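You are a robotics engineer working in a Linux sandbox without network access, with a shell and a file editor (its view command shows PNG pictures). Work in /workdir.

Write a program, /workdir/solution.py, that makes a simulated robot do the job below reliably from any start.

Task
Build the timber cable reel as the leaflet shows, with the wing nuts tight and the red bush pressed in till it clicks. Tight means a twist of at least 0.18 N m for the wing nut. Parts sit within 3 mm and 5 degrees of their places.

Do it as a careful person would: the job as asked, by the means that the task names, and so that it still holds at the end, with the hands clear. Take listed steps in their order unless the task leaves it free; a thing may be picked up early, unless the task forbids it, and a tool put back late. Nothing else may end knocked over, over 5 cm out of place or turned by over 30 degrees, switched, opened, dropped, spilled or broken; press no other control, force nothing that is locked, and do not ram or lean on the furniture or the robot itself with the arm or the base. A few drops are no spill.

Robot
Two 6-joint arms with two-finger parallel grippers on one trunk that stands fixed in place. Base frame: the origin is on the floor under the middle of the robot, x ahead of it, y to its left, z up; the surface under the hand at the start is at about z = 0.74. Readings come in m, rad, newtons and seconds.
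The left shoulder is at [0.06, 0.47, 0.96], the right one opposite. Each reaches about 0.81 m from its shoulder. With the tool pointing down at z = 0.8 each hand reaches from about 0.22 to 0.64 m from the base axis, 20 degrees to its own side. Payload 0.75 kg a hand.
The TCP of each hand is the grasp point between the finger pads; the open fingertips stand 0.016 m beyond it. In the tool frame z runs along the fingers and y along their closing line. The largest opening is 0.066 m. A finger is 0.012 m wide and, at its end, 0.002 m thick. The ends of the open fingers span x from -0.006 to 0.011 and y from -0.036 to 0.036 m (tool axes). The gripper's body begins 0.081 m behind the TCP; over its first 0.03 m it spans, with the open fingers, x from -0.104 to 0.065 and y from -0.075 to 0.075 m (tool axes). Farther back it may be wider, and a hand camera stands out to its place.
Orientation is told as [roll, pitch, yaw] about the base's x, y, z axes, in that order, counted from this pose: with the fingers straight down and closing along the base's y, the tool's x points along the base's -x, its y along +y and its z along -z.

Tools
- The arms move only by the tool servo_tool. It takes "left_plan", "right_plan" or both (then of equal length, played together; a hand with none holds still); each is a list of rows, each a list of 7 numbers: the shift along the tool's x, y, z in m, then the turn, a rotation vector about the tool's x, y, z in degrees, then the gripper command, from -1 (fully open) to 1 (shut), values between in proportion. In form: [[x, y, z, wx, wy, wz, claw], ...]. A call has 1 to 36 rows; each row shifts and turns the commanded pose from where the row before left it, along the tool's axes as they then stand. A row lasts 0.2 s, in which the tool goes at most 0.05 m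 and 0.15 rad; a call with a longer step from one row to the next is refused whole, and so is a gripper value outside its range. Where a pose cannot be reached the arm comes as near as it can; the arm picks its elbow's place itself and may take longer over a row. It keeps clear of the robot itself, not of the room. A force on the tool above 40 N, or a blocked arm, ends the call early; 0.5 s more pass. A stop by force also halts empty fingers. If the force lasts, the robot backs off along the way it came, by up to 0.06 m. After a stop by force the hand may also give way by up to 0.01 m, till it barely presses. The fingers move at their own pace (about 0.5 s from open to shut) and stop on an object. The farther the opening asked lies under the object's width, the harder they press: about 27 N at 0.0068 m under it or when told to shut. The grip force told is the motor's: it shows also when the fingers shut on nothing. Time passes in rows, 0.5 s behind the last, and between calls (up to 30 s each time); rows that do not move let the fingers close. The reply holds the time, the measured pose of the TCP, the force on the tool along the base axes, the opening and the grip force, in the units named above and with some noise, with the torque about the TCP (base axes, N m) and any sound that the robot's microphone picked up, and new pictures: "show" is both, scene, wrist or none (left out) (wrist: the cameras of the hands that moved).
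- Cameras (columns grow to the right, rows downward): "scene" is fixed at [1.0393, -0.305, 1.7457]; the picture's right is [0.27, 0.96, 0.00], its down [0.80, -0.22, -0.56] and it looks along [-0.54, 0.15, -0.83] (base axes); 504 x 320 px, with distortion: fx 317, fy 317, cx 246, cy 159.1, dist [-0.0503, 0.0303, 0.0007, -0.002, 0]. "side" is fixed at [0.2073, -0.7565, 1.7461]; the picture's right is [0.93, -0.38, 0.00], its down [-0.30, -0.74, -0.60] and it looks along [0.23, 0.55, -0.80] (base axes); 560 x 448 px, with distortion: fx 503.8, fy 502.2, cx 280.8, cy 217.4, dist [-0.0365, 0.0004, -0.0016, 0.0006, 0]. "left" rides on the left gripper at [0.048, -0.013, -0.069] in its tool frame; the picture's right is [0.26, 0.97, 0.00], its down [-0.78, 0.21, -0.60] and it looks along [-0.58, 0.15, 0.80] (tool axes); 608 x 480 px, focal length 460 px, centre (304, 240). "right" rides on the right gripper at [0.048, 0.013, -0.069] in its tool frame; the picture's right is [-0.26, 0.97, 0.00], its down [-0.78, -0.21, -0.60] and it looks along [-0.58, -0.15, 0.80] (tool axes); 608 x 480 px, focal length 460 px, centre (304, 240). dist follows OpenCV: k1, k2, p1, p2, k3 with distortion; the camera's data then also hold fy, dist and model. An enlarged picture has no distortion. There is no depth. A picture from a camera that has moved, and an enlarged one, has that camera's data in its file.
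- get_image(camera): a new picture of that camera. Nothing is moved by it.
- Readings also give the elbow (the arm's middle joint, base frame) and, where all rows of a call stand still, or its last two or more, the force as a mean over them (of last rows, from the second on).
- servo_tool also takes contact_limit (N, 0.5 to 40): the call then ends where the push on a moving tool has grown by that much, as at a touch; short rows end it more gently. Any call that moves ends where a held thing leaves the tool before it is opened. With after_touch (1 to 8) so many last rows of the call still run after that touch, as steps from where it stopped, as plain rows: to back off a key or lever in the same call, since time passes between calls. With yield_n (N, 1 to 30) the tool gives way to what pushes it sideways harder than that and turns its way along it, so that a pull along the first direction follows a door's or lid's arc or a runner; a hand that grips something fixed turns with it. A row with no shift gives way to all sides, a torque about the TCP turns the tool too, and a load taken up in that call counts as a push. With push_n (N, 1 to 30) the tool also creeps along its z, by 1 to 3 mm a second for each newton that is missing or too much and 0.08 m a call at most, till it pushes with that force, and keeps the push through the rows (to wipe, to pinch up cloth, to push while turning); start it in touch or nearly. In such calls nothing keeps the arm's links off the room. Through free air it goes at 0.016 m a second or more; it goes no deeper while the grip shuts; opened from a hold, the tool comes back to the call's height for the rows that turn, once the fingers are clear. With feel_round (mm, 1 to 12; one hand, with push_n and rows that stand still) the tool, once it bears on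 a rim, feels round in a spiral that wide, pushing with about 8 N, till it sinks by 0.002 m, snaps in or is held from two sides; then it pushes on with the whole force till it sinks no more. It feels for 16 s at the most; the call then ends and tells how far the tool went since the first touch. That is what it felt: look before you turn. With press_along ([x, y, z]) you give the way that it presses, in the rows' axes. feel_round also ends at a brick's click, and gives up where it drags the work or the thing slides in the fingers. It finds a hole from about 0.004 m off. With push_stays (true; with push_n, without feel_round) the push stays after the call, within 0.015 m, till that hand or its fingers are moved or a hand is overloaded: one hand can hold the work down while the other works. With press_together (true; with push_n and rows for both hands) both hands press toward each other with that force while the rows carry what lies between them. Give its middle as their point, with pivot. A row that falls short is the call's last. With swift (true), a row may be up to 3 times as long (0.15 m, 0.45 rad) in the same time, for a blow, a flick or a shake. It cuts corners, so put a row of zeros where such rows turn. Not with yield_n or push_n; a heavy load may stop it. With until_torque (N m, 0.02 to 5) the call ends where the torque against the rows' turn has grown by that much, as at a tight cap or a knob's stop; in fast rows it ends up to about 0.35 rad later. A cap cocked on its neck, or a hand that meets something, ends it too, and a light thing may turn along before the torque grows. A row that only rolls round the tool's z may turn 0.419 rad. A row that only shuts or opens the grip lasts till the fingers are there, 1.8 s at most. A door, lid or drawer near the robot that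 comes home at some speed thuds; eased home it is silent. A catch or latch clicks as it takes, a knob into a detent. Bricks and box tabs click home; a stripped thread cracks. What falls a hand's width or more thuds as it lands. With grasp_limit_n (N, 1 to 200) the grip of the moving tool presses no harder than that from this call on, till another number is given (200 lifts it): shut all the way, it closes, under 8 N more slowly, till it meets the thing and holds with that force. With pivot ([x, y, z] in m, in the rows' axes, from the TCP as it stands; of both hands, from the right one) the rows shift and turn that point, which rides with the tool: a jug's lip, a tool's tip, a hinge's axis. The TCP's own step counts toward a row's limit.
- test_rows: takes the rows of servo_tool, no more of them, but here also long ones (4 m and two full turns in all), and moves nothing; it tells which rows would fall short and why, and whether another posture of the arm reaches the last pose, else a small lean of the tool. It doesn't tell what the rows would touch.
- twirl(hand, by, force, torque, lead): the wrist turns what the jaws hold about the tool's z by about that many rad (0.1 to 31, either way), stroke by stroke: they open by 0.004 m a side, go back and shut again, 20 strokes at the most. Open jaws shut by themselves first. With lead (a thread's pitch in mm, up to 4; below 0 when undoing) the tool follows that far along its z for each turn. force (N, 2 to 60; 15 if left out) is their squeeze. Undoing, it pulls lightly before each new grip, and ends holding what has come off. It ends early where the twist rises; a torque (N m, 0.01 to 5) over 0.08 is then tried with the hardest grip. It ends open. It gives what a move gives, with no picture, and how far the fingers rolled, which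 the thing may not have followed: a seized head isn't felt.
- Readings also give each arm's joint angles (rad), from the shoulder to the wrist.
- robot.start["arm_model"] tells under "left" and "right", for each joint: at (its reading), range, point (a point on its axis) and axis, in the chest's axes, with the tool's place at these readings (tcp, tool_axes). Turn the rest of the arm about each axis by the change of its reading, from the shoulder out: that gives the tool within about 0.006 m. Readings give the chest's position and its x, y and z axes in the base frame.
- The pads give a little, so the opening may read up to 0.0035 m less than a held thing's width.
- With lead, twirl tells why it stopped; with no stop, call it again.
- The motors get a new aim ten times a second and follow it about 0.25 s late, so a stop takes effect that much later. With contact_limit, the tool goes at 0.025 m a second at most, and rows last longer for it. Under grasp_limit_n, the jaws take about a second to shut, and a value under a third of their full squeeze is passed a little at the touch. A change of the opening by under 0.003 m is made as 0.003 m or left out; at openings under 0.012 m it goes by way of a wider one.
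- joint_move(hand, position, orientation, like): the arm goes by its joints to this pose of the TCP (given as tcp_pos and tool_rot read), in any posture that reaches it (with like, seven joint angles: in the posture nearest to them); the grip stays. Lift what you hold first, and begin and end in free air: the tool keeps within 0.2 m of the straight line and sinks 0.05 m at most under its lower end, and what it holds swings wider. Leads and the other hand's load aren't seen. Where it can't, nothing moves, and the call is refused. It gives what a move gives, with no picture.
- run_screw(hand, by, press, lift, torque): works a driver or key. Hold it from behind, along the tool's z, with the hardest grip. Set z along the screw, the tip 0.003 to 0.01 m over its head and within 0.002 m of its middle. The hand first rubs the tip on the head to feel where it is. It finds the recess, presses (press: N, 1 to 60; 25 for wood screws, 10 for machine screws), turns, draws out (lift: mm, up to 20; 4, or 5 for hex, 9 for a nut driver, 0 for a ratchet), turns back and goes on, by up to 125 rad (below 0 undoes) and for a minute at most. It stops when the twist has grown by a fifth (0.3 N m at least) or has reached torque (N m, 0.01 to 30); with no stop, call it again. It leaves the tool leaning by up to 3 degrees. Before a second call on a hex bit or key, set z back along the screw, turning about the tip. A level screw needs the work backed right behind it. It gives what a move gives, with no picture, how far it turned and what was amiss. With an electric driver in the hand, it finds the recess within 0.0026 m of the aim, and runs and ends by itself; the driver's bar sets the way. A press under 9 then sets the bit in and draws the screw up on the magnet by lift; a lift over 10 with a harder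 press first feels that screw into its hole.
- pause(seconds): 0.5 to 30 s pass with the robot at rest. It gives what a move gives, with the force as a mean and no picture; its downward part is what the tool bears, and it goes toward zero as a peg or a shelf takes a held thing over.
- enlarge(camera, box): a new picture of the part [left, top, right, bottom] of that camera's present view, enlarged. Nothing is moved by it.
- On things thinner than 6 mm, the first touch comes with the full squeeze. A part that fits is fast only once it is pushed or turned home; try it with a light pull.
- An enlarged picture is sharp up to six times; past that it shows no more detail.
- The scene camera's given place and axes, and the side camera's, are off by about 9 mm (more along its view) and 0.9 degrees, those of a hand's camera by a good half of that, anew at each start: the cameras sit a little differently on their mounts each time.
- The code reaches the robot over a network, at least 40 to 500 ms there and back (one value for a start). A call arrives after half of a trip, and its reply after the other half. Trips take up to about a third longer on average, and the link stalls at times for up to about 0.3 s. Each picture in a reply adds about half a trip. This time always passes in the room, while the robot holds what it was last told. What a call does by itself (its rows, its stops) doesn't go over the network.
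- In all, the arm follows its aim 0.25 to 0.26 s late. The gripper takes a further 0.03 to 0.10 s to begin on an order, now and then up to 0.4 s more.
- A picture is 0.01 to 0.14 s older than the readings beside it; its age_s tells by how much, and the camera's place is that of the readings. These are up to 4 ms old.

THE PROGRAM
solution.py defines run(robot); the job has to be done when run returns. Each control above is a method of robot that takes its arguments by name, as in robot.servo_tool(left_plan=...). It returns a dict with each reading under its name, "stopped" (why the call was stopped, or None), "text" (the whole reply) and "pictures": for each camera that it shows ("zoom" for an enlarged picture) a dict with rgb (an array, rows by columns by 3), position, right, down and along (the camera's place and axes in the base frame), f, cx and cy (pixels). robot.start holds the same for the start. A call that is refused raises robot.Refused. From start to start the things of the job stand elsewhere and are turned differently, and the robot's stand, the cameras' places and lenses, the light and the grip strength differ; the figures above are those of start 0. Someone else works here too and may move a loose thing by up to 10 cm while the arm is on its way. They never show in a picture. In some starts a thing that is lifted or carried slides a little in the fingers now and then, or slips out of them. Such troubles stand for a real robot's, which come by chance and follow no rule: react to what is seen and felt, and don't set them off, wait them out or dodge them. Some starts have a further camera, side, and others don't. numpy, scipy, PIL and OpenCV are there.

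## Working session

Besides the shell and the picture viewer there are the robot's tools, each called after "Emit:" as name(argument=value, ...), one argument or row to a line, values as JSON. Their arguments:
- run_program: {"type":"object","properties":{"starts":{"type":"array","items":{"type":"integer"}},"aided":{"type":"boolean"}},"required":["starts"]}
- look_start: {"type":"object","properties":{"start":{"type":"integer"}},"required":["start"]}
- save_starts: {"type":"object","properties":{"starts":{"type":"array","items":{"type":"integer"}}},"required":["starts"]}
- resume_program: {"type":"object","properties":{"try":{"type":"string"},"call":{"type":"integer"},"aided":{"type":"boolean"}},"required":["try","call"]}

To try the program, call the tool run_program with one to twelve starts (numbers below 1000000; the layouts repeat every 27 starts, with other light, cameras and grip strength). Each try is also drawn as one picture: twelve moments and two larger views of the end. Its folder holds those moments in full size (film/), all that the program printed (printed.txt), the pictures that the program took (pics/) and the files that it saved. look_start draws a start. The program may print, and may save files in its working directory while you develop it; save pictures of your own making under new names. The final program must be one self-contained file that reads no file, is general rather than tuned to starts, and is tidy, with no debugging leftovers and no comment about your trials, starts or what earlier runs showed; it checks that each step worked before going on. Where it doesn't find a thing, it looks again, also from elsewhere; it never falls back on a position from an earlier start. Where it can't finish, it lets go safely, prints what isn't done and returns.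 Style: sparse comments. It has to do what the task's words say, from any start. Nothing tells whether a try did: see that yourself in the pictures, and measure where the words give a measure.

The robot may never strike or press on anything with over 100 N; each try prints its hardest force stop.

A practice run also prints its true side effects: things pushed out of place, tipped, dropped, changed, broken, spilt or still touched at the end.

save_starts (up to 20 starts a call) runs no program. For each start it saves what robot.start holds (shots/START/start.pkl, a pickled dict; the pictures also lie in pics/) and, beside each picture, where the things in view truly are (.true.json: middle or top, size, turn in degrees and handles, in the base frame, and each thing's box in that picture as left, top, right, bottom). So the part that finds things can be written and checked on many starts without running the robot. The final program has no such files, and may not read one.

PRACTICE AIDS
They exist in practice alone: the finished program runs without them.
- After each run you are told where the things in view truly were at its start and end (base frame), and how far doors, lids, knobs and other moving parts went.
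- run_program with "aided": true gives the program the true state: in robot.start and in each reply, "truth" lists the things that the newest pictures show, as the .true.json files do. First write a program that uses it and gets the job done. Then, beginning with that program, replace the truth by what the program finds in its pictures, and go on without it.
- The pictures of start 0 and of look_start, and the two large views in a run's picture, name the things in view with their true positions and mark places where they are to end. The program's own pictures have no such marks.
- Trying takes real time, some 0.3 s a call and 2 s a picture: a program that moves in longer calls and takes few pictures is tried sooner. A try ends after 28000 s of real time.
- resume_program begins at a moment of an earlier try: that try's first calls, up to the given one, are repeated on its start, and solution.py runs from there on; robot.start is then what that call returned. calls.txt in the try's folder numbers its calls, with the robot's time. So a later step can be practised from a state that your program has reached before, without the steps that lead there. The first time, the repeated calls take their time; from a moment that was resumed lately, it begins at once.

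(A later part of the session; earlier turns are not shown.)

```bash
cd /workdir; cat src/a_math.py src/b_arm.py
```

```text
"""Builds the timber cable reel: tube, eight staves, upper flange, washers, wing nuts, red bush."""
import contextlib
import copy
import functools
import itertools

import cv2
import numpy as np
from scipy.optimize import least_squares
from scipy.spatial import ConvexHull

cv2.setNumThreads(1)
MM = 0.001
DEG = np.pi / 180
BENCH = 0.74
X, Y, Z = np.eye(3)


class Trouble(Exception):
    """A step did not work out."""


# ---------------------------------------------------------------- poses

def unit(v):
    return v / (np.linalg.norm(v, axis=-1, keepdims=True) + 1e-12)


def norm(v):
    return float(np.linalg.norm(v))


def first(pair):
    return pair[0]


def wrap(a, period=2 * np.pi):
    return (a + period / 2) % period - period / 2


def heading(a):
    return np.array([np.cos(a), np.sin(a), 0.0])


def bearing(v):
    return float(np.arctan2(v[1], v[0]))


def rot(v):
    return cv2.Rodrigues(np.asarray(v, float))[0]


def rotvec(R):
    v = 0.5 * np.array([R[2, 1] - R[1, 2], R[0, 2] - R[2, 0], R[1, 0] - R[0, 1]])
    s, c = norm(v), (R[0, 0] + R[1, 1] + R[2, 2] - 1) / 2
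    if s < 1e-6:
        return v if c > 0 else cv2.Rodrigues(np.ascontiguousarray(R[:3, :3]))[0].ravel()
    return v * np.arctan2(s, c) / s


def swing(a, b):
    """The least rotation that takes direction a to direction b."""
    v = np.cross(a, b)
    return rot(unit(v) * np.arctan2(norm(v), a @ b))


def pose(p=(0, 0, 0), R=None):
    T = np.eye(4)
    T[:3, 3] = p
    if R is not None:
        T[:3, :3] = R
    return T


def flat(x, y, z, yaw=0.0):
    return pose((x, y, z), rot(Z * yaw))


def inv(T):
    return pose(-T[:3, :3].T @ T[:3, 3], T[:3, :3].T)


def put(T, P):
    return np.asarray(P, float) @ T[:3, :3].T + T[:3, 3]


def at(T):
    return T[:3, 3].copy()


def yaw_of(T):
    return bearing(T[:3, 0])


def lean_of(T):
    return float(np.arccos(np.clip(T[2, 2], -1, 1)))


def moved(T, v):
    return pose(v) @ T


def nudge(T, d):
    """T shifted by d[:3] and turned about its own origin by d[3:], both along the outer axes."""
    return pose(T[:3, 3] + d[:3], rot(d[3:]) @ T[:3, :3])


def gap(A, B):
    """The nudge that takes B to A."""
    return np.r_[A[:3, 3] - B[:3, 3], rotvec(A[:3, :3] @ B[:3, :3].T)]


def levelled(T):
    return pose(at(T), swing(T[:3, 2], Z) @ T[:3, :3])


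def skew(v):
    return np.array([[0, -v[2], v[1]], [v[2], 0, -v[0]], [-v[1], v[0], 0]])


def downward(yaw, pitch=0.0):
    """Tool axes with the camera looking toward yaw, the fingers leaning that way by pitch."""
    return rot(Z * yaw) @ rot(-Y * pitch) @ np.diag([-1.0, 1.0, -1.0])


# ---------------------------------------------------------------- arms

WRIST_TO_TOOL = np.array([[0.0, 0, 1], [0, 1, 0], [-1, 0, 0]])
OPENING, TIP, PAD = 66 * MM, 15.7 * MM, 4 * MM
# How far each joint gives under the arm's own weight and under a load, in rad per N m.
SAG, SOFTNESS = np.array([(0, 2.6, 2.2, 10, 4, 0), (0, 6, 8, 30, 18, 0)]) * 1e-3
# Half the band in which friction holds each joint against its command, in rad, and what each N m adds to it.
STICTION, DRAG = np.array([(2, 4.2, 5, 2.3, 3.4, 4), (0, 1.4, 0.8, 0, 0, 0)]) * 1e-3
PADS = np.array([PAD, 0, 0.01])
SHOULDER, ROLL = np.eye(6)[[1, 5]]
# How far off a joint ends once it has been moved.
SCATTER = np.array([1.2, 2.6, 1.8, 2.0, 2.0, 2.0]) * 1e-3


class Arm:
    """One arm: its kinematics, the error of its readings and its moves. Poses are true poses."""

    def __init__(self, robot, side):
        self.robot, self.side, self.reply = robot, side, robot.start
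        model = robot.start['arm_model'][side]
        joints = [0, 1, 3, 4, 5, 6]
        points = np.array(model['point'] + [model['tcp']])
        self.mirror = 1 if side == 'right' else -1
        self.signs = np.array([self.mirror, 1, 1, self.mirror, 1, self.mirror])
        self.base = points[1] + robot.start['chest position']
        self.links = [norm(points[b] - points[a]) for a, b in ((1, 3), (3, 5), (5, 7))]
        upper = points[3] - points[1]
        self.rest = np.arctan2(upper[2], upper[:2] @ unit(points[5, :2] - points[1, :2])) + model['at'][1]
        self.limits = np.array(model['range'])[joints]
        self.error = np.zeros(16)
        self.load = 0.0
        self.opening = OPENING
        self.doubt = 61
        self.looked = None
        self.parked = self.clicked = False
        self.part = self.grasp = self.held = None
        self.fumbles = 0
        self.read(robot.start)
        self.slack = self.droop(self.q)[0]
        self.lens = inv(self.chain(self.q)[0]) @ camera_pose(robot.start['pictures'][side])

    def chain(self, q):
        """Tool pose, joint axes and points on them, for the arm without errors."""
        turn = rot(Z * q[0])
        lift = self.rest - q[1]
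        elbow = self.base + turn @ np.array([np.cos(lift), 0, np.sin(lift)]) * self.links[0]
        fore = turn @ rot(Y * (q[1] + q[2] - np.pi / 2))
        wrist = elbow + fore[:, 0] * self.links[1]
        hand = fore @ rot(X * q[3]) @ rot(Y * q[4])
        T = pose(wrist + hand[:, 0] * self.links[2], hand @ rot(X * q[5]) @ WRIST_TO_TOOL)
        axes = np.array([Z, turn[:, 1], turn[:, 1], fore[:, 0], hand[:, 1], hand[:, 0]])
        return T, axes, np.array([self.base, self.base, elbow, wrist, wrist, wrist])

    def place_wrist(self, azimuth, out, up, pointing):
        """The first five joints for a wrist place and a finger direction, or None."""
        a, b, _ = self.links
        span = np.hypot(out, up)
        if not 0.12 < span < a + b - 1e-4:
            return None
        lift = np.arctan2(up, out) + np.arccos((a * a + span * span - b * b) / (2 * a * span))
        pitch = np.arctan2(up - a * np.sin(lift), out - a * np.cos(lift))
        d = (rot(Z * azimuth) @ rot(-Y * pitch)).T @ pointing
        shoulder = self.rest - lift
        return np.array([azimuth, shoulder, np.pi / 2 - shoulder - pitch,
                         np.arctan2(d[1], -d[2]), np.arccos(np.clip(d[0], -1, 1)), 0.0])

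    def unchain(self, T):
        w = at(T) - T[:3, 2] * self.links[2] - self.base
        q = self.place_wrist(bearing(w), np.hypot(w[0], w[1]), w[2], T[:3, 2])
        if q is not None:
            x = self.chain(q)[0][:3, :3].T @ T[:3, 0]
            q[5] = np.arctan2(x[1], x[0])
        return q

    def torques(self, q, load):
        """Gravity's torque on each joint, from rough link masses."""
        T, axes, points = self.chain(q)
        places = np.array([(points[1] + points[2]) / 2, (points[2] + points[3]) / 2, put(T, (0, 0, -0.115)), at(T)])
        weights = np.array([7.8, 6.9, 8.8, load]) * (np.arange(6)[:, None] <= [1, 2, 4, 4])
        arms = weights @ places - weights.sum(1)[:, None] * points
        return axes[:, 1] * arms[:, 0] - axes[:, 0] * arms[:, 1]

    def bend(self, q, load=None):
        """True joint angles less the read ones."""
        give = np.r_[0, self.error[12:16], 0]
        return self.error[:6] + give * (self.torques(q, self.load if load is None else load) - [0, 6, 3.5, 0, 0, 0])

    def droop(self, q):
        """How far off the joints the command lies that bears their load, and friction's band round it."""
        own, loaded = self.torques(q, 0), self.torques(q, self.load)
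        return -SAG * own - SOFTNESS * (loaded - own), STICTION + DRAG * np.abs(loaded)

    def true(self, q, load=None):
        return self.chain(q + self.bend(q, load))[0]

    def mount(self):
        return self.lens @ pose(self.error[6:9], rot(self.error[9:12]))

    def solve(self, T, spare=0.0):
        """Joint readings at which the tool truly is at T, or None."""
        aim = self.unchain(T)
        if aim is None:
            return None
        q = aim - self.bend(aim - self.bend(aim))
        room = np.minimum(q - self.limits[:, 0], self.limits[:, 1] - q)
        straight = np.pi / 2 - self.rest
        if room.min() < 0.08 + spare or q[2] < straight + 0.2 + spare or q[4] < 0.2 + spare or abs(q[3]) > 2.0:
            return None
        return q

    def read(self, reply):
        self.reply = reply
        angles = np.array(reply[self.side + '_joint angles'])[[0, 1, 3, 4, 5, 6]] * self.signs
        roll, pitch, yaw = reply[self.side + '_tool_rot']
        T = pose(reply[self.side + '_tcp_pos'], rot(Z * yaw) @ rot(Y * pitch) @ rot(X * roll) @ downward(0))
        q = self.unchain(T)
        self.q = q if q is not None and np.abs(q - angles).max() < 0.02 else angles

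    @property
    def tool(self):
        return self.true(self.q)

    @property
    def width(self):
        return self.reply[self.side + '_width']

    @property
    def twist(self):
        return self.reply[self.side + '_wrist_torque'][2]

    @property
    def lift(self):
        return self.reply[self.side + '_contact_force'][2]

    @property
    def borne(self):
        return self.lift > 7.5

    def send(self, rows, aim=None, **options):
        """Runs rows that take the joints' command to aim, or leave it. False if they ended early."""
        claw = float(np.clip(1 - 2 * self.opening / OPENING, -1, 1))
        rows = [[float(v) for v in row] + [claw] for row in rows]
        aim = self.q + self.slack if aim is None else aim
        self.parked = False
        self.read(self.robot.servo_tool(**{self.side + '_plan': rows}, **options))
        heard = self.reply['text'].partition('heard:')[2].partition('\n')[0]
        if heard: log('  HEARD', heard)
        self.clicked |= 'snap' in heard or 'click' in heard
        stopped = self.reply['stopped'] or 'out of reach' in self.reply['text']
        self.slack = self.droop(self.q)[0] if stopped else aim - self.q
        return not stopped

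    def follow(self, path, rest=0, show=None, bearing_on=False, lead=1, **options):
        """Runs through joint readings, leading each joint by its sag and friction. False if it ended early."""
        path = list(path)
        while path:
            sag, band = self.droop(self.q)
            last, lag, rows = self.q, np.clip(self.slack - sag, -lead * band, lead * band), []
            T = self.chain(last + self.slack)[0]
            while path and len(rows) < 30:
                q = path.pop(0)
                sag, band = self.droop(q)
                lag = np.where(np.abs(q - last) > 4e-4, np.sign(q - last) * lead * band, lag)
                U = self.chain(q + sag + lag)[0]
                d = gap(inv(T) @ U, np.eye(4))
                count = int(max(norm(d[:3]) / 0.049, norm(d[3:]) / 0.148)) + 1
                rows += [np.r_[rot(-d[3:] * k / count) @ d[:3], d[3:] / DEG] / count for k in range(count)]
                T, last = U, q
            rows += [np.zeros(6)] * (0 if path else rest)
            if not self.send(rows, last + sag + lag, **options, **({'show': show} if show and not path else {})):
                return False
            if lead and not bearing_on and not self.borne:
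                self.slack = np.clip(self.slack, sag - band, sag + band)
        return True

    def arc(self, start, goal):
        """Joint readings from start to goal, with the wrist going round the shoulder."""
        ends = []
        for q in (start, goal):
            T, _, points = self.chain(q)
            w = points[3] - self.base
            ends.append(np.r_[q[0], w @ heading(q[0]), w[2], rot(-Z * q[0]) @ T[:3, 2], q[5] + q[3] * np.cos(q[4])])
        d = ends[1] - ends[0]
        shift = norm(at(self.chain(goal)[0]) - at(self.chain(start)[0]))
        path = []
        for t in eased(max(shift / 0.038, abs(d[0]) / 0.085, np.hypot(norm(d[3:6]), d[6] - d[0]) / 0.125))[:-1]:
            s = ends[0] + t * d
            pointing = unit(s[3:6])
            up = s[2] + self.links[2] * (s[5] - pointing[2])
            q = self.place_wrist(s[0], min(s[1], np.sqrt(0.603 ** 2 - up ** 2)), up, rot(Z * s[0]) @ pointing)
            q[5] = s[6] - q[3] * np.cos(q[4])
            path.append(np.clip(q, self.limits[:, 0] + 0.06, self.limits[:, 1] - 0.06))
        return path + [goal]

    def line(self, start, goal, step=0.025):
        """Joint readings along the straight way between two poses."""
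        d = gap(goal, start)
        path = [self.solve(nudge(start, d * t), -0.06) for t in eased(max(norm(d[:3]) / step, norm(d[3:]) / 0.11))]
        if any(q is None for q in path) or np.abs(np.diff(path + path[-1:], axis=0)).max() > 1.0:
            raise Trouble('the %s hand cannot go straight there' % self.side)
        return path

    def glide(self, goal, step=0.025, **options):
        return self.follow(self.line(self.tool, goal, step), **options)

    def raised(self, T, height):
        """T lifted to that height, and drawn in as far as the arm's reach asks."""
        inward = -heading(bearing(at(T) - self.base))
        for pull in np.arange(0, 0.2, 0.01):
            U = moved(T, Z * max(height - T[2, 3], 0) + inward * pull)
            if self.solve(U, -0.04) is not None:
                return U
        raise Trouble('the %s hand cannot rise there' % self.side)

    def rise(self, T, height):
        """Joint readings from T up to that height."""
        steps = eased((height - T[2, 3]) / 0.035) if height > T[2, 3] + 0.003 else []
        return [self.solve(self.raised(T, T[2, 3] + t * (height - T[2, 3])), -0.06) for t in steps]

    def across(self, start, goal):
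        """Like arc, but by way of an upright hand where the wrist would pass through straight."""
        path = self.arc(start, goal)
        if min(q[4] for q in path) < min(start[4], goal[4], 0.3) - 0.03:
            middle = self.chain(path[len(path) // 2])[0]
            upright = self.raised(pose(at(middle), swing(middle[:3, 2], -Z) @ middle[:3, :3]), 0)
            via = self.solve(upright, -0.06)
            path = self.arc(start, via) + self.arc(via, goal)
        return path

    def viewpoint(self, target, R, distance, row=120):
        """The pose with axes R that has the target in that picture row, so far from the camera."""
        return pose(target - R @ put(self.mount(), unit(np.array([0, (row - 240) / 460, 1])) * distance), R)

    def jacobian(self, q, point):
        _, axes, places = self.chain(q + self.bend(q))
        return np.vstack([np.cross(axes, put(self.true(q), point) - places).T, axes.T])

    def dipped(self, point, z):
        """The joints as they are, but with the shoulder turned till that point of the tool is at z."""
        q = self.q
        for _ in range(2):
            q = q + SHOULDER * (z - put(self.true(q), point)[2]) / self.jacobian(q, point)[2, 1]
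        return q

    def settle(self, goal, point=PADS, within=0.7 * MM, upright=None, tries=6):
        """Moves as few joints as will do, till that point of the tool is at its goal; gives how far off it ends.

        Without upright, the point is only lined up, so that the shoulder alone will lower it to the goal."""
        weights, off = 1 / np.array([within, within, upright or 1, 0.02, 0.02, 0.025]), np.inf
        for attempt in range(tries + 1):
            q = self.q if upright else self.dipped(point, put(goal, point)[2])
            miss = weights * gap(goal @ pose(point), self.true(q) @ pose(point))
            off, before = (miss / weights)[:3], off
            stuck = off[2] < 1 * MM and norm(off) > max(4 * MM, 2.5 * norm(off - before))
            if norm(miss) < 1 + 0.1 * attempt or attempt == tries or attempt and (self.borne or stuck):
                log('  settle', attempt, miss / weights * 1e3, round((self.tool[2, 3] - goal[2, 3]) * 1e3, 1))
                return norm(off)
            J = self.jacobian(q, point)
            J = (J if upright else J - np.outer(J[:, 1], J[2] / J[2, 1])) * weights[:, None]
            choices = []
            for moving in itertools.product((0, 1), repeat=6):
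                step = np.linalg.solve((J * moving).T @ (J * moving) + 300 * np.eye(6), (J * moving).T @ miss)
                choices.append((norm(miss - J @ step) ** 2 + norm(J * moving * SCATTER) ** 2, step))
            step = min(choices[1:], key=first)[1]
            if not upright and put(self.true(self.q + step), point)[2] < put(goal, point)[2] + 1.5 * MM:
                step -= SHOULDER * 0.006
            self.follow([self.q + step])

    def poise(self, goal, point, height):
        """The pose from which the shoulder alone lowers that point of the tool by height to its goal."""
        q = self.solve(goal, -0.06)
        if q is None:
            raise Trouble('the %s hand does not reach there' % self.side)
        return self.true(q + SHOULDER * height / self.jacobian(q, point)[2, 1])

    def line_up(self, goal, point, **options):
        """Brings that point of the tool to just above its goal."""
        above = self.poise(goal, point, 6 * MM)
        self.follow(self.line(self.tool, moved(above, Z * 5 * MM), 0.012) + [self.solve(above, -0.06)])
        return self.settle(goal, point, **options)

    def dip(self, point, z, beyond, step=4 * MM):
        """Lowers that point to z by the shoulder alone, and gives its height once it is there or borne."""
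        start = self.q
        for extra in np.arange(0, beyond + 1e-6, step):
            aim = self.dipped(point, z - extra)
            self.follow([start + SHOULDER * (aim - start)], bearing_on=True)
            height = put(self.tool, point)[2]
            if height < z + 1.5 * MM:
                break
        log('  dip', extra * 1e3, round((height - z) * 1e3, 1))
        return height

    def borne_down(self, q, beyond):
        """The joints led past q by that much, so that the tool pushes straight down."""
        lever = self.jacobian(q, np.zeros(3))[2]
        push = np.array([0, lever[1], 0.6 * lever[2], 0, 0, 0])
        return q - push * beyond / (push @ lever)

    def press(self, goal, beyond, step=0.008):
        """Goes to the goal and bears down; gives how far above the goal the tool stays."""
        path = self.line(self.tool, goal, step)
        self.follow(path + [self.borne_down(path[-1], beyond)], bearing_on=True)
        return self.tool[2, 3] - goal[2, 3]

    def touch_down(self, goal, within):
        """Lines up over the goal and goes down to it and on, till something bears the tool."""
        self.line_up(goal, PADS, within=within, tries=3)
        start, last, level = self.q, np.inf, put(goal, PADS)[2]
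        for beyond in np.arange(2, 20, 3.5) * MM:
            self.follow([start + SHOULDER * (self.dipped(PADS, level - beyond) - start)], bearing_on=True)
            height = put(self.tool, PADS)[2] - level
            borne = self.borne and (height < 1.5 * MM or last < np.inf)
            if height + beyond > 2 * MM and (borne or height > last - 1.3 * MM):
                break
            last = height
        log('  touch', beyond * 1e3, gap(self.tool, goal) * 1e3, self.reply[self.side + '_contact_force'])

    def roll(self, angle, pace=0.4, **options):
        """Turns the last joint alone, by pace a row. False if it ended early."""
        count = int(abs(angle) / pace) + 1
        return self.send([ROLL * angle / DEG / count] * count, self.q + self.slack + ROLL * angle, **options)

    def grip(self, opening):
        """Sets the fingers, with any push taken off the arm."""
        self.opening = opening
        self.follow([self.q], rest=2, lead=0)

    def keep_hold(self):
        """Takes the opening as it is now for that of the hold."""
        self.grasp = copy.copy(self.grasp)
        self.grasp.width = self.width + 1 * MM

    def look(self):
        """A picture taken at rest."""
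        if self.side not in self.reply['pictures'] or self.looked is self.reply:
            self.send([np.zeros(6)], show='wrist')
        self.looked = self.reply
        return View(self.reply['pictures'][self.side], self)


def eased(rows):
    """Shares of a way that takes that many rows at full pace, with a gentle start and end."""
    n = int(rows + 1.7) if rows > 0.3 else 1
    pace = np.minimum(np.minimum(np.arange(n) + 1, n - np.arange(n) - 0.3) / 2, 1)
    return np.cumsum(pace) / pace.sum()


def camera_pose(picture):
    u, _, v = np.linalg.svd(np.stack([picture['right'], picture['down'], picture['along']], 1))
    return pose(picture['position'], u @ v)
```

```bash
cd /workdir; cat src/i_job.py src/z_run.py
```

```text
# ---------------------------------------------------------------- building

SEATS = {TUBE: [flat(0, 0, FLOOR)],
         STAVE: [flat(0, 0, FLOOR, a) @ pose(X * 72.5 * MM) for a in np.arange(22.5, 360, 45) * DEG],
         UPPER: [UPPER_SEAT],
         WASHER: [pose(rod + Z * DECK) for rod in RODS],
         NUT: [pose(rod + Z * (DECK + 4 * MM)) for rod in RODS],
         BUSH: [flat(0, 0, DECK + 8.5 * MM)]}

PATIENCE, SEARCHES = 40, 4
# How far off the aim, in mm, a part is tried after each miss.
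ASIDE = np.array([(0, 0), (0, 0), (2, 0), (-1.5, 0), (0, 1), (-2.5, 0), (1.5, 0), (0, -1), (0, 0)]) * MM
FIRST_TURN, WRIST_END, LEAD = 5.0, 2.7, PITCH / (2 * np.pi)


class Job(Site):
    def empty_seats(self, kind):
        return [seat for seat in SEATS[kind]
                if not any(other is kind and norm(at(taken) - at(seat)) < 0.01 for other, taken in self.built)]

    def next_seat(self, kind):
        """The far seats first, so that the last and tightest one is nearest to the arm."""
        def way_round(seat):
            return (bearing(at(self.reel @ seat) - at(self.reel)) - bearing(self.right.base - at(self.reel)) - 0.4) % (2 * np.pi)
        return min(self.empty_seats(kind), key=way_round)

    def fetch(self, kind, seat, turns, leaning, opening=None, grasps=None):
        """Takes such a part in the right hand, for the seat under one of those turns; None if it is only brought nearer."""
        parts = sorted(self.placed(kind), key=lambda part: norm(part.middle - self.right.base) + 0.1 * len(part.failed))
        if not parts:
            return self.search(kind)
        goals = [(0, self.reel @ seat @ flat(0, 0, 0, turn)) for turn in turns]
        grasps = [grasp for grasp in grasps or kind.grasps if grasp.tilt < leaning]
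        use = functools.partial(self.best_move, self.right, grasps=grasps, goals=goals, leaning=leaning, opening=opening)
        for part in parts:
            cost, grasp, goal = use(Room(self.heights(part)), part)
            log('fetch', kind.name, round(cost, 2))
            if cost > 3 + 1.5 * part.hops and self.shift(part, use):
                return None
            if cost < np.inf:
                seat = inv(self.reel) @ goal
                self.pick(self.right, part, grasp)
                return seat
        self.doubt(parts[0], 'no hand can move the %s' % kind.name)

    def aim(self, seat):
        """The tool's pose that seats the held part, by a look at both the part and the reel."""
        arm = self.right
        view = arm.look()
        held = self.see_held(arm, view)
        return self.sight_reel(view, [held]) @ seat @ inv(arm.held)

    def insert(self, goal, depth, beyond=5 * MM, least=None):
        """Lines the part up over an opening that deep and lowers it in. True if it went home."""
        arm, foot = self.right, at(self.right.held)
        entry = moved(goal, Z * (depth - 1 * MM))
        level = put(entry, foot)[2]
        entered = arm.line_up(entry, foot) < 4 * MM and arm.dip(foot, level - 5 * MM, 8 * MM) < level - 2.5 * MM
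        left = arm.press(goal, beyond, 0.005) if entered else depth
        log('  insert', entered, gap(arm.tool @ arm.held, goal @ arm.held) * 1e3)
        self.check_hold(arm)
        if left > (least or 3.5 * MM):
            arm.glide(moved(arm.tool, Z * (depth + 6 * MM - arm.tool[2, 3] + goal[2, 3])), 0.01)
        return left <= (least or 3.5 * MM)

    def approach(self, seat, offset, aim=None):
        """Takes the held part near its seat and aims from there."""
        arm = self.right
        for last in (False, True):
            self.go(arm, moved(self.reel @ seat @ inv(arm.held), offset), rest=1, show='wrist')
            try:
                return (aim or self.aim)(seat)
            except Moved:
                if last:
                    raise
                self.find_reel()

    def lower_in(self, seat, offset, depth, aim=None, **options):
        arm = self.right
        goal = self.approach(seat, offset, aim)
        for attempt in range(3):
            if attempt:
                arm.glide(moved(goal, offset), 0.015, rest=1, show='wrist')
                goal = (aim or self.aim)(seat)
            aside = goal[:3, :2] @ ASIDE[self.misses % len(ASIDE)] * (1, 1, 0)
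            self.misses += 1
            if self.insert(moved(goal, aside), depth, **options):
                self.misses = 0
                return
        raise Trouble('the %s does not go in' % arm.part.kind.name)

    def leave(self, seat, room=6 * MM):
        arm, part = self.right, self.right.part
        self.check_hold(arm)
        self.let_go(arm, room)
        self.record(part, seat)

    def record(self, part, seat):
        """Counts the part as built, and checks that it sits in its seat."""
        arm = self.right
        self.loose.remove(part)
        self.built.append((part.kind, seat))
        arm.opening = OPENING
        arm.follow([arm.q], rest=2, show='wrist')
        self.confirm(self.built[-1], arm.look())

    def sits(self, view, entry):
        """Whether this picture shows the built part in its seat."""
        kind, seat = entry
        try:
            reel = self.sight_reel(view)
        except Moved:
            return False
        if kind is UPPER:
            return lean_of(reel) < 0.03 and abs(reel[2, 3] - BENCH) < 3.5 * MM
        built, self.built = self.built, [other for other in self.built if other is not entry]
        seen = self.see(view, Part(kind, reel @ seat, kind.rests[0]), 2 * MM, 0.62 if kind is WASHER else 0.5)
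        self.built = built
        if seen is None:
            return False
        miss = gap(seen @ pose(kind.middle), reel @ seat @ pose(kind.middle))
        log('  sits', kind.name, miss * 1e3)
        return norm(miss[:2]) < 3 * MM and abs(miss[2]) < 3.5 * MM

    def confirm(self, entry, view):
        """Checks a built part in that picture, and if need be from other sides."""
        kind, seat = entry
        if self.sits(view, entry):
            return
        self.find_reel()
        for turn in (0, 1.2, -1.2):
            view = self.view_of(self.right, put(self.reel @ seat, kind.middle), 0.22, turn)
            if view and self.sits(view, entry):
                return
        self.built = [other for other in self.built if other is not entry]
        raise Lost(Part(kind, self.reel @ seat, kind.rests[0]), at(self.reel @ seat))

    def inspect(self, kinds):
        """Checks that the built parts of those kinds are all still in their seats."""
        self.find_reel()
        view = self.view_of(self.right, at(self.reel) + Z * DECK, 0.26) or self.right.look()
        for entry in list(self.built):
            if entry[0] in kinds:
                self.confirm(entry, view)

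    def fit_tube(self, seat):
        seat = self.fetch(TUBE, seat, TURNS, 0.6)
        if seat is not None:
            self.lower_in(seat, Z * 0.03, PLY - FLOOR)
            self.leave(seat)

    def fit_stave(self, seat):
        seat = self.fetch(STAVE, seat, [0], 0.55, 0.025)
        if seat is not None:
            self.lower_in(seat, Z * 0.022 + (self.reel @ seat)[:3, 0] * 0.014, PLY - FLOOR)
            self.leave(seat, 4 * MM)

    def aim_from_aside(self, seat):
        """Like aim, but the flange hides the reel from its own hand's camera, so the left one looks."""
        arm = self.right
        self.see_held(arm, arm.look())
        view = self.view_of(self.left, at(self.reel) + Z * 0.07, 0.36, lean=0.6, beside=True)
        if view is None:
            return self.reel @ seat @ inv(arm.held)
        held = arm.tool @ arm.held
        fit = Fit([view], UPPER.shape, held, [4 * MM, 4 * MM, 3 * MM, 0.02, 0.02, 0.02], (10, 6, 3, 2))
        reel = self.see_reel(view, [(UPPER.shape, fit.T)])
        log('  aside', round(fit.share, 2), fit.seen, gap(fit.T, held) * 1e3)
        snap('aside', view, [(UPPER.shape, fit.T)])
        if reel is None:
            raise Moved()
        if fit.share > 0.6:
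            self.reel = moved(self.reel, (at(reel @ seat) - at(fit.T) - at(self.reel) + at(held)) * (1, 1, 0))
        return self.reel @ seat @ inv(arm.held)

    def fit_upper(self, seat):
        if all(part.support < BENCH + 0.05 for part in self.placed(UPPER)):
            self.inspect([TUBE, STAVE])
        seat = self.fetch(UPPER, seat, np.arange(4) * np.pi / 2, 0.6)
        if seat is not None:
            depth = ROD_TOP - seat[2, 3]
            self.lower_in(seat, Z * (depth + 0.014), depth, self.aim_from_aside, beyond=10 * MM)
            self.leave(seat)

    def fit_washer(self, seat):
        seat = self.fetch(WASHER, seat, TURNS, 0.2)
        if seat is not None:
            self.lower_in(seat, Z * 0.04, ROD_TOP - DECK, beyond=3 * MM)
            self.leave(seat)

    def start_nut(self, seat):
        """Sets the held nut on its rod and turns it till a light pull no longer lifts it."""
        arm = self.right
        seats = [moved(seat, Z * THREAD) @ flat(0, 0, 0, turn) for turn in TURNS]
        seat = min(seats, key=lambda seat: abs(arm.unchain(self.reel @ seat @ inv(arm.held))[5] + FIRST_TURN / 2))
        for _ in range(4):
            goal, foot = self.approach(seat, Z * 0.025), at(arm.held)
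            arm.line_up(goal, foot)
            height = arm.dip(foot, put(goal, foot)[2] - 2.5 * MM, 0)
            log('  on rod', (height - put(goal, foot)[2]) * 1e3, foot * 1e3)
            arm.roll(FIRST_TURN, 0.3, until_torque=0.2)
            rep('started', arm)
            self.check_hold(arm)
            start, height = arm.q, put(arm.tool, foot)[2]
            arm.follow([arm.dipped(foot, height + 8 * MM)], bearing_on=True)
            rep('pulled', arm)
            if put(arm.tool, foot)[2] < height + 3 * MM:
                arm.follow([start], lead=0)
                return flat(*at(seat)[:2], seat[2, 3] - FIRST_TURN * LEAD, yaw_of(inv(self.reel) @ arm.tool @ arm.held))
            arm.glide(moved(arm.tool, Z * 0.015), 0.01)
        raise Trouble('the wing nut does not take the thread')

    def fit_nut(self, seat):
        if self.fetch(NUT, seat, TURNS, 0.1, grasps=BY_BARREL) is not None:
            nut = self.right.part
            nut.begun, nut.doubts = self.start_nut(seat), 0
            nut.T = self.let_go(self.right)

    def by_wings(self, nut):
        """The tool's pose on the nut's wing tips that leaves the wrist the longest stroke."""
        poses = [nut.T @ flat(0, 0, 0, turn) @ BY_WINGS.T for turn in (0, np.pi)]
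        return min(poses, key=lambda T: (self.right.unchain(T)[5] + WRIST_END) % (2 * np.pi))

    def wind(self, nut):
        """Runs a started nut down by its wing tips, stroke by stroke, till it is tight."""
        arm, drags, twist = self.right, [0.06], 0.0
        seat = min(SEATS[NUT], key=lambda seat: norm(at(seat) - at(nut.begun)))
        nut.T, arm.opening = self.reel @ nut.begun, BY_WINGS.opening
        self.go(arm, self.by_wings(nut) @ BACK, rest=1, show='wrist')
        view = arm.look()
        nut.T = self.sight_reel(view) @ nut.begun
        for stroke in range(24):
            seen = self.see(view, nut, 4 * MM)
            if seen is None:
                self.doubt(nut, 'the wing nut is not seen on its rod')
            nut.T = nut.seated(seen, BENCH + max(nut.begun[2, 3], seat[2, 3]))
            goal = min((nut.T @ flat(0, 0, 0, turn) @ BY_WINGS.T for turn in (0, np.pi)), key=lambda T: norm(gap(T, arm.tool)))
            if not stroke:
                arm.glide(goal, 0.015)
            arm.settle(goal, within=1.3 * MM, upright=1.8 * MM, tries=4)
            arm.grip(0)
            rep('shut', arm)
            start, tight = arm.q[5], False
            if abs(arm.width - BY_WINGS.width + 1.5 * MM) < 2 * MM:
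                if twist < 0.07 and arm.roll(WRIST_END - start, 0.2, until_torque=0.15):
                    twist = arm.twist - np.median(drags)
                    drags.append(arm.twist)
                else:
                    twist = self.tighten(np.median(drags))
                    tight = twist > 0.21
                rep('turned %.1f' % ((nut.begun[2, 3] - seat[2, 3]) * 1e3), arm)
            nut.T = nut.T @ flat(0, 0, (start - arm.q[5]) * LEAD, start - arm.q[5])
            nut.begun = flat(*at(seat)[:2], nut.T[2, 3] - BENCH, yaw_of(inv(self.reel) @ nut.T))
            slipped = arm.width < BY_WINGS.width - 6 * MM
            arm.grip(BY_WINGS.opening)
            if tight:
                arm.glide(arm.raised(arm.tool @ BACK, 0), 0.015)
                return self.record(nut, flat(*at(seat), yaw_of(nut.begun)))
            if slipped:
                raise Moved()
            arm.roll(arm.unchain(self.by_wings(nut))[5] - arm.bend(arm.q)[5] - arm.q[5], show='wrist')
            view = arm.look()
        raise Trouble('the wing nut does not come tight')

    def tighten(self, drag):
        """Turns on in small steps, till finger-tight or the fingers slip; gives the twist reached beyond the drag."""
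        arm, twists = self.right, [0.0] * 3
        width, best = arm.width, 0.0
        while len(twists) < 15 and arm.q[5] < WRIST_END + 0.1 and arm.width > width - 0.5 * MM and best < 0.275:
            arm.roll(0.04)
            twists.append(arm.twist - drag)
            best = max(best, np.mean(twists[-3:]))
        log('  tighten', drag, np.array(twists[3:]) * 100, best)
        return best

    def fit_bush(self, seat):
        seat = self.fetch(BUSH, seat, TURNS, 0.3)
        if seat is not None:
            bush, self.right.clicked = self.right.part, False
            self.lower_in(seat, Z * 0.035, SPIGOT, beyond=2 * MM, least=4.5 * MM)
            self.check_hold(self.right)
            bush.begun, bush.doubts = seat, 0
            bush.T = self.let_go(self.right)

    def press_home(self, bush):
        """Presses on the bush's collar with the fingertips, harder and harder till it clicks."""
        arm, room = self.right, Room(self.heights(bush))
        if not arm.clicked:
            bush.T, arm.opening = self.reel @ bush.begun, ON_COLLAR[0].opening
            grasp = min(ON_COLLAR, key=lambda grasp: self.access(arm, room, bush.T @ grasp.T, grasp.opening))
            self.go(arm, bush.T @ grasp.T @ BACK, rest=1, show='wrist')
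            view = arm.look()
            bush.T = self.sight_reel(view) @ bush.begun
            seen = self.see(view, bush, 4 * MM)
            if seen is None or norm((at(seen) - at(bush.T))[:2]) > 4 * MM:
                self.doubt(bush, 'the bush is not seen in the hub')
            goal = bush.T @ grasp.T
            arm.line_up(moved(goal, Z * 4 * MM), np.array([PAD, 0, TIP]))
            q = arm.solve(goal, -0.06)
            for beyond in np.arange(0, 39, 6) * MM:
                going = arm.follow([arm.borne_down(q, beyond)], rest=2, bearing_on=True)
                rep('press %d' % (beyond * 1e3), arm)
                if arm.clicked or not going or arm.tool[2, 3] < goal[2, 3] - 5 * MM:
                    break
            arm.follow([arm.q], lead=0)
            arm.glide(goal @ BACK, 0.015)
            if not arm.clicked:
                raise Trouble('the bush does not click')
        self.record(bush, bush.begun)

    def doubt(self, part, why):
        """Takes the part for lost, so that it is looked for anew, once that has happened a few times."""
        part.doubts += 1
        raise Lost(part, part.middle) if part.doubts > 2 else Trouble(why)

    def search(self, kind, place=None):
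        """Looks for missing parts of that kind, lying in any way: first near that place, then all over."""
        tried = []
        if place is not None:
            arm = min(self.arms, key=lambda arm: norm(place - arm.base))
            target = np.r_[place[:2], BENCH + self.heights()[cell_of(place)] / 2]
            if any(self.look_for(kind, tried, arm, target, turn) for turn in (0, 0.9)):
                return
            for support in self.supports(kind, place, 0.04)[::-2]:
                self.enter(self.look_closer(kind, np.r_[place[:2], support], 0.05))
                if not self.missing(kind):
                    return
        looks = [(arm, target, turn) for turn in (0, 0.9, -0.9) for arm in self.arms for target in self.lookouts(arm)]
        for look in looks if place is None else sorted(looks, key=lambda look: norm(look[1] - place) + abs(look[2])):
            if self.look_for(kind, tried, *look):
                return
        self.searches += 1
        if not self.placed(kind):
            raise Trouble('a %s cannot be found' % kind.name)

    def try_view(self, arm, target, distance, turn):
        with contextlib.suppress(Trouble):
            return self.view_of(arm, target, distance, turn)

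    def look_for(self, kind, tried, arm, target, turn):
        """Follows up what a picture from afar hints at. True once no part of that kind is missing."""
        levels = BENCH + np.array([0, FLOOR, PLY] + [DECK] * self.decked + [SEATS[kind][0][2, 3]] * (kind is UPPER))
        view = self.try_view(arm, target, 0.38, turn)
        for part in find_parts([view], kind, kind.rests, levels, None, self.things()) if view else []:
            before, supports = sum(norm(part.middle - middle) < 0.02 for middle in tried), self.supports(kind, part.middle)
            if self.missing(kind) and self.is_new(part) and before < 2 and len(supports):
                tried.append(part.middle)
                place = np.r_[part.middle[:2], supports[np.abs(supports - part.support).argmin()]]
                self.enter(self.look_closer(kind, place, 0.025, 0.6 - 1.2 * before))
        return not self.missing(kind)

    def supports(self, kind, place, reach=0.012):
        """The levels on which such a part may lie at that place."""
        discs = [(self.reel, DECK if self.decked else PLY)] + [(other.T, PLY) for other in self.placed(UPPER)]
        heights = np.maximum(self.ground, paint([(Shape(1).bulk(cylinder(RIM_RADIUS, 0, top)), T) for T, top in discs]))
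        levels = set(np.round(heights[self.top & (distance_to(place) < reach)] / (2 * MM)) * 2)
        levels |= {RACK_FLOOR / MM} if RACK_TOP / MM in levels else set()
        levels |= {seat[2, 3] / MM for seat in self.seats_near(kind, place, 0.025)}
        return BENCH + np.array(sorted(levels)) * MM

    def seats_near(self, kind, place, reach):
        return [seat for seat in self.empty_seats(kind) if norm((at(self.reel @ seat) - place)[:2]) < reach]

    def look_closer(self, kind, place, reach, turn=0.6):
        """The part, if any, that pictures from close by show within reach of that place."""
        middle, distance = place + Z * kind.radius / 2, 0.14 + kind.radius + reach
        arms = sorted(self.arms, key=lambda arm: norm(place - arm.base))
        views = filter(None, (self.try_view(arm, middle, distance, way) for arm in arms for way in (turn, -turn)))
        view, span = next(views, None), kind.radius + reach + 0.01
        if view is None:
            return []
        found = find_parts([view], kind, kind.rests, self.supports(kind, place), (place[:2] - span, place[:2] + span), self.things())
        log('  closer', kind.name, place * 1e3, self.supports(kind, place) * 1e3, [(round(p.score, 2), p.middle * 1e3) for p in found])
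        found = [part for part in found if self.is_new(part) and norm((part.middle - place)[:2]) < reach
                 and (np.abs(self.supports(kind, part.middle) - part.support) < 3 * MM).any()]
        if not found or found[0].score < 0.55:
            both = [view] + list(itertools.islice(views, 1))
            found = [part for part in find_tumbled(both, kind, place, reach, self.things()) if self.is_new(part)] + found
            log('  tumbled', [(round(p.score, 2), p.middle * 1e3, round(lean_of(p.T) / DEG)) for p in found[:2]])
        snap('closer', view, [(kind.shape, p.T) for p in found[:1]])
        for part in found:
            # What stands on a rod or has clicked home is not to be pulled at.
            if part.rest is kind.rests[0] and (kind is NUT or kind is BUSH and self.right.clicked):
                for seat in self.seats_near(kind, part.middle, 0.012):
                    part.begun = flat(*at(seat), yaw_of(inv(self.reel) @ part.T))
        return found[:1]

    def step(self):
        """Does the next piece of the job. False once nothing is left."""
        if self.top is None:
            self.survey()
            return True
        if not self.built and norm((at(self.reel) - self.right.base)[:2]) > WITHIN_REACH:
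            self.bring_near()
            return True
        for part in self.loose:
            if part.begun is not None:
                (self.wind if part.kind is NUT else self.press_home)(part)
                return True
        steps = self.fit_tube, self.fit_stave, self.fit_upper, self.fit_washer, self.fit_nut, self.fit_bush
        for kind, fit in zip(KINDS, steps):
            if self.empty_seats(kind):
                if kind not in (TUBE, UPPER, NUT) or not self.free_hemmed_in():
                    fit(self.next_seat(kind))
                return True
        self.inspect([UPPER, NUT, BUSH])
        return False

    def put_away(self, arm):
        """Sets down what the hand holds at a free place, at another after each failure, and at last where it is."""
        part, room = arm.part, Room(self.heights(arm.part))
        arm.fumbles += 1
        if arm.fumbles > 5:
            self.lower_here(arm)
            raise Lost(part, part.middle)
        spots = self.spots(part, {arm}, on_deck=False)[2 * (arm.fumbles - 1):]
        goals = [(cost + (rest is not part.kind.rests[0]), goal, rest)
                 for rest in part.rests() for cost, goal in placings(spots, rest)]
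        goals = [(cost + self.access(arm, room, self.resting(arm, room, goal), arm.grasp.opening), goal, rest)
                 for cost, goal, rest in goals]
        cost, goal, rest = min(goals, key=first, default=[np.inf] * 3)
        if cost == np.inf:
            raise Trouble('there is no room to set the %s down' % part.kind.name)
        self.set_down(arm, goal, rest)

    def lower_here(self, arm):
        """Lowers the held part onto whatever lies under it and lets go."""
        part = arm.part
        cargo = put(arm.tool @ arm.held, part.kind.skin)
        with contextlib.suppress(Trouble):
            arm.touch_down(moved(arm.tool, -Z * max(Room(self.heights(part)).over(cargo, 2), 0)), 0.01)
        part.T = arm.tool @ arm.held
        self.let_go(arm)

    def withdraw(self, arm):
        """Opens an empty hand and draws it back, if it is among things."""
        if arm.part is None and Room(self.heights()).over(np.vstack(hand_at(arm.tool, arm.width)), 10) < 0.02:
            arm.grip(min(max(arm.width + 0.012, arm.opening), OPENING))
            with contextlib.suppress(Trouble):
                arm.glide(arm.raised(arm.tool @ BACK, 0), 0.015)

    def recover(self, trouble):
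        """Gets the hands clear and finds out how things stand."""
        for arm in self.arms:
            self.withdraw(arm)
        if isinstance(trouble, Lost) and trouble.part in self.loose:
            self.loose.remove(trouble.part)
        try:
            if isinstance(trouble, Moved):
                self.find_reel()
        finally:
            for arm in self.arms:
                if arm.part is not None:
                    self.put_away(arm)
        if isinstance(trouble, Lost):
            self.search(trouble.part.kind, trouble.place)
        if self.misses and not self.decked:
            self.inspect([TUBE, STAVE])

    def work(self):
        """Goes on till the reel is built, or till many steps in a row have brought it no further."""
        trouble, most, idle = None, 0, 0
        while idle < PATIENCE and self.searches < SEARCHES:
            try:
                if trouble:
                    self.recover(trouble)
                    trouble = None
                if not self.step():
                    return None
            except Exception as error:
                log('TROUBLE', repr(error), '' if isinstance(error, Trouble) else 'BUG ' + __import__('traceback').format_exc())
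                trouble = error
            most, idle = max(most, len(self.built)), (idle + 1) * (len(self.built) <= most)
        return trouble or Trouble('no step brings the job any further')

    def finish(self):
        """Lets go of anything held and takes the hands clear."""
        for arm, action in itertools.product(self.arms, (self.put_away, self.lower_here)):
            if arm.part is not None:
                    action(arm)
        for action, arm in itertools.product((self.withdraw, self.park), self.arms):
                action(arm)

    def undone(self):
        left = [(len(self.empty_seats(kind)), kind.name) for kind in KINDS]
        return ', '.join('%d x %s' % pair for pair in left if pair[0]) or 'the last check'


def run(robot):
    job = Job(robot)
    trouble = job.work()
    job.finish()
    print('Not done: %s (%s).' % (job.undone(), trouble) if trouble else 'The reel is built.')
```

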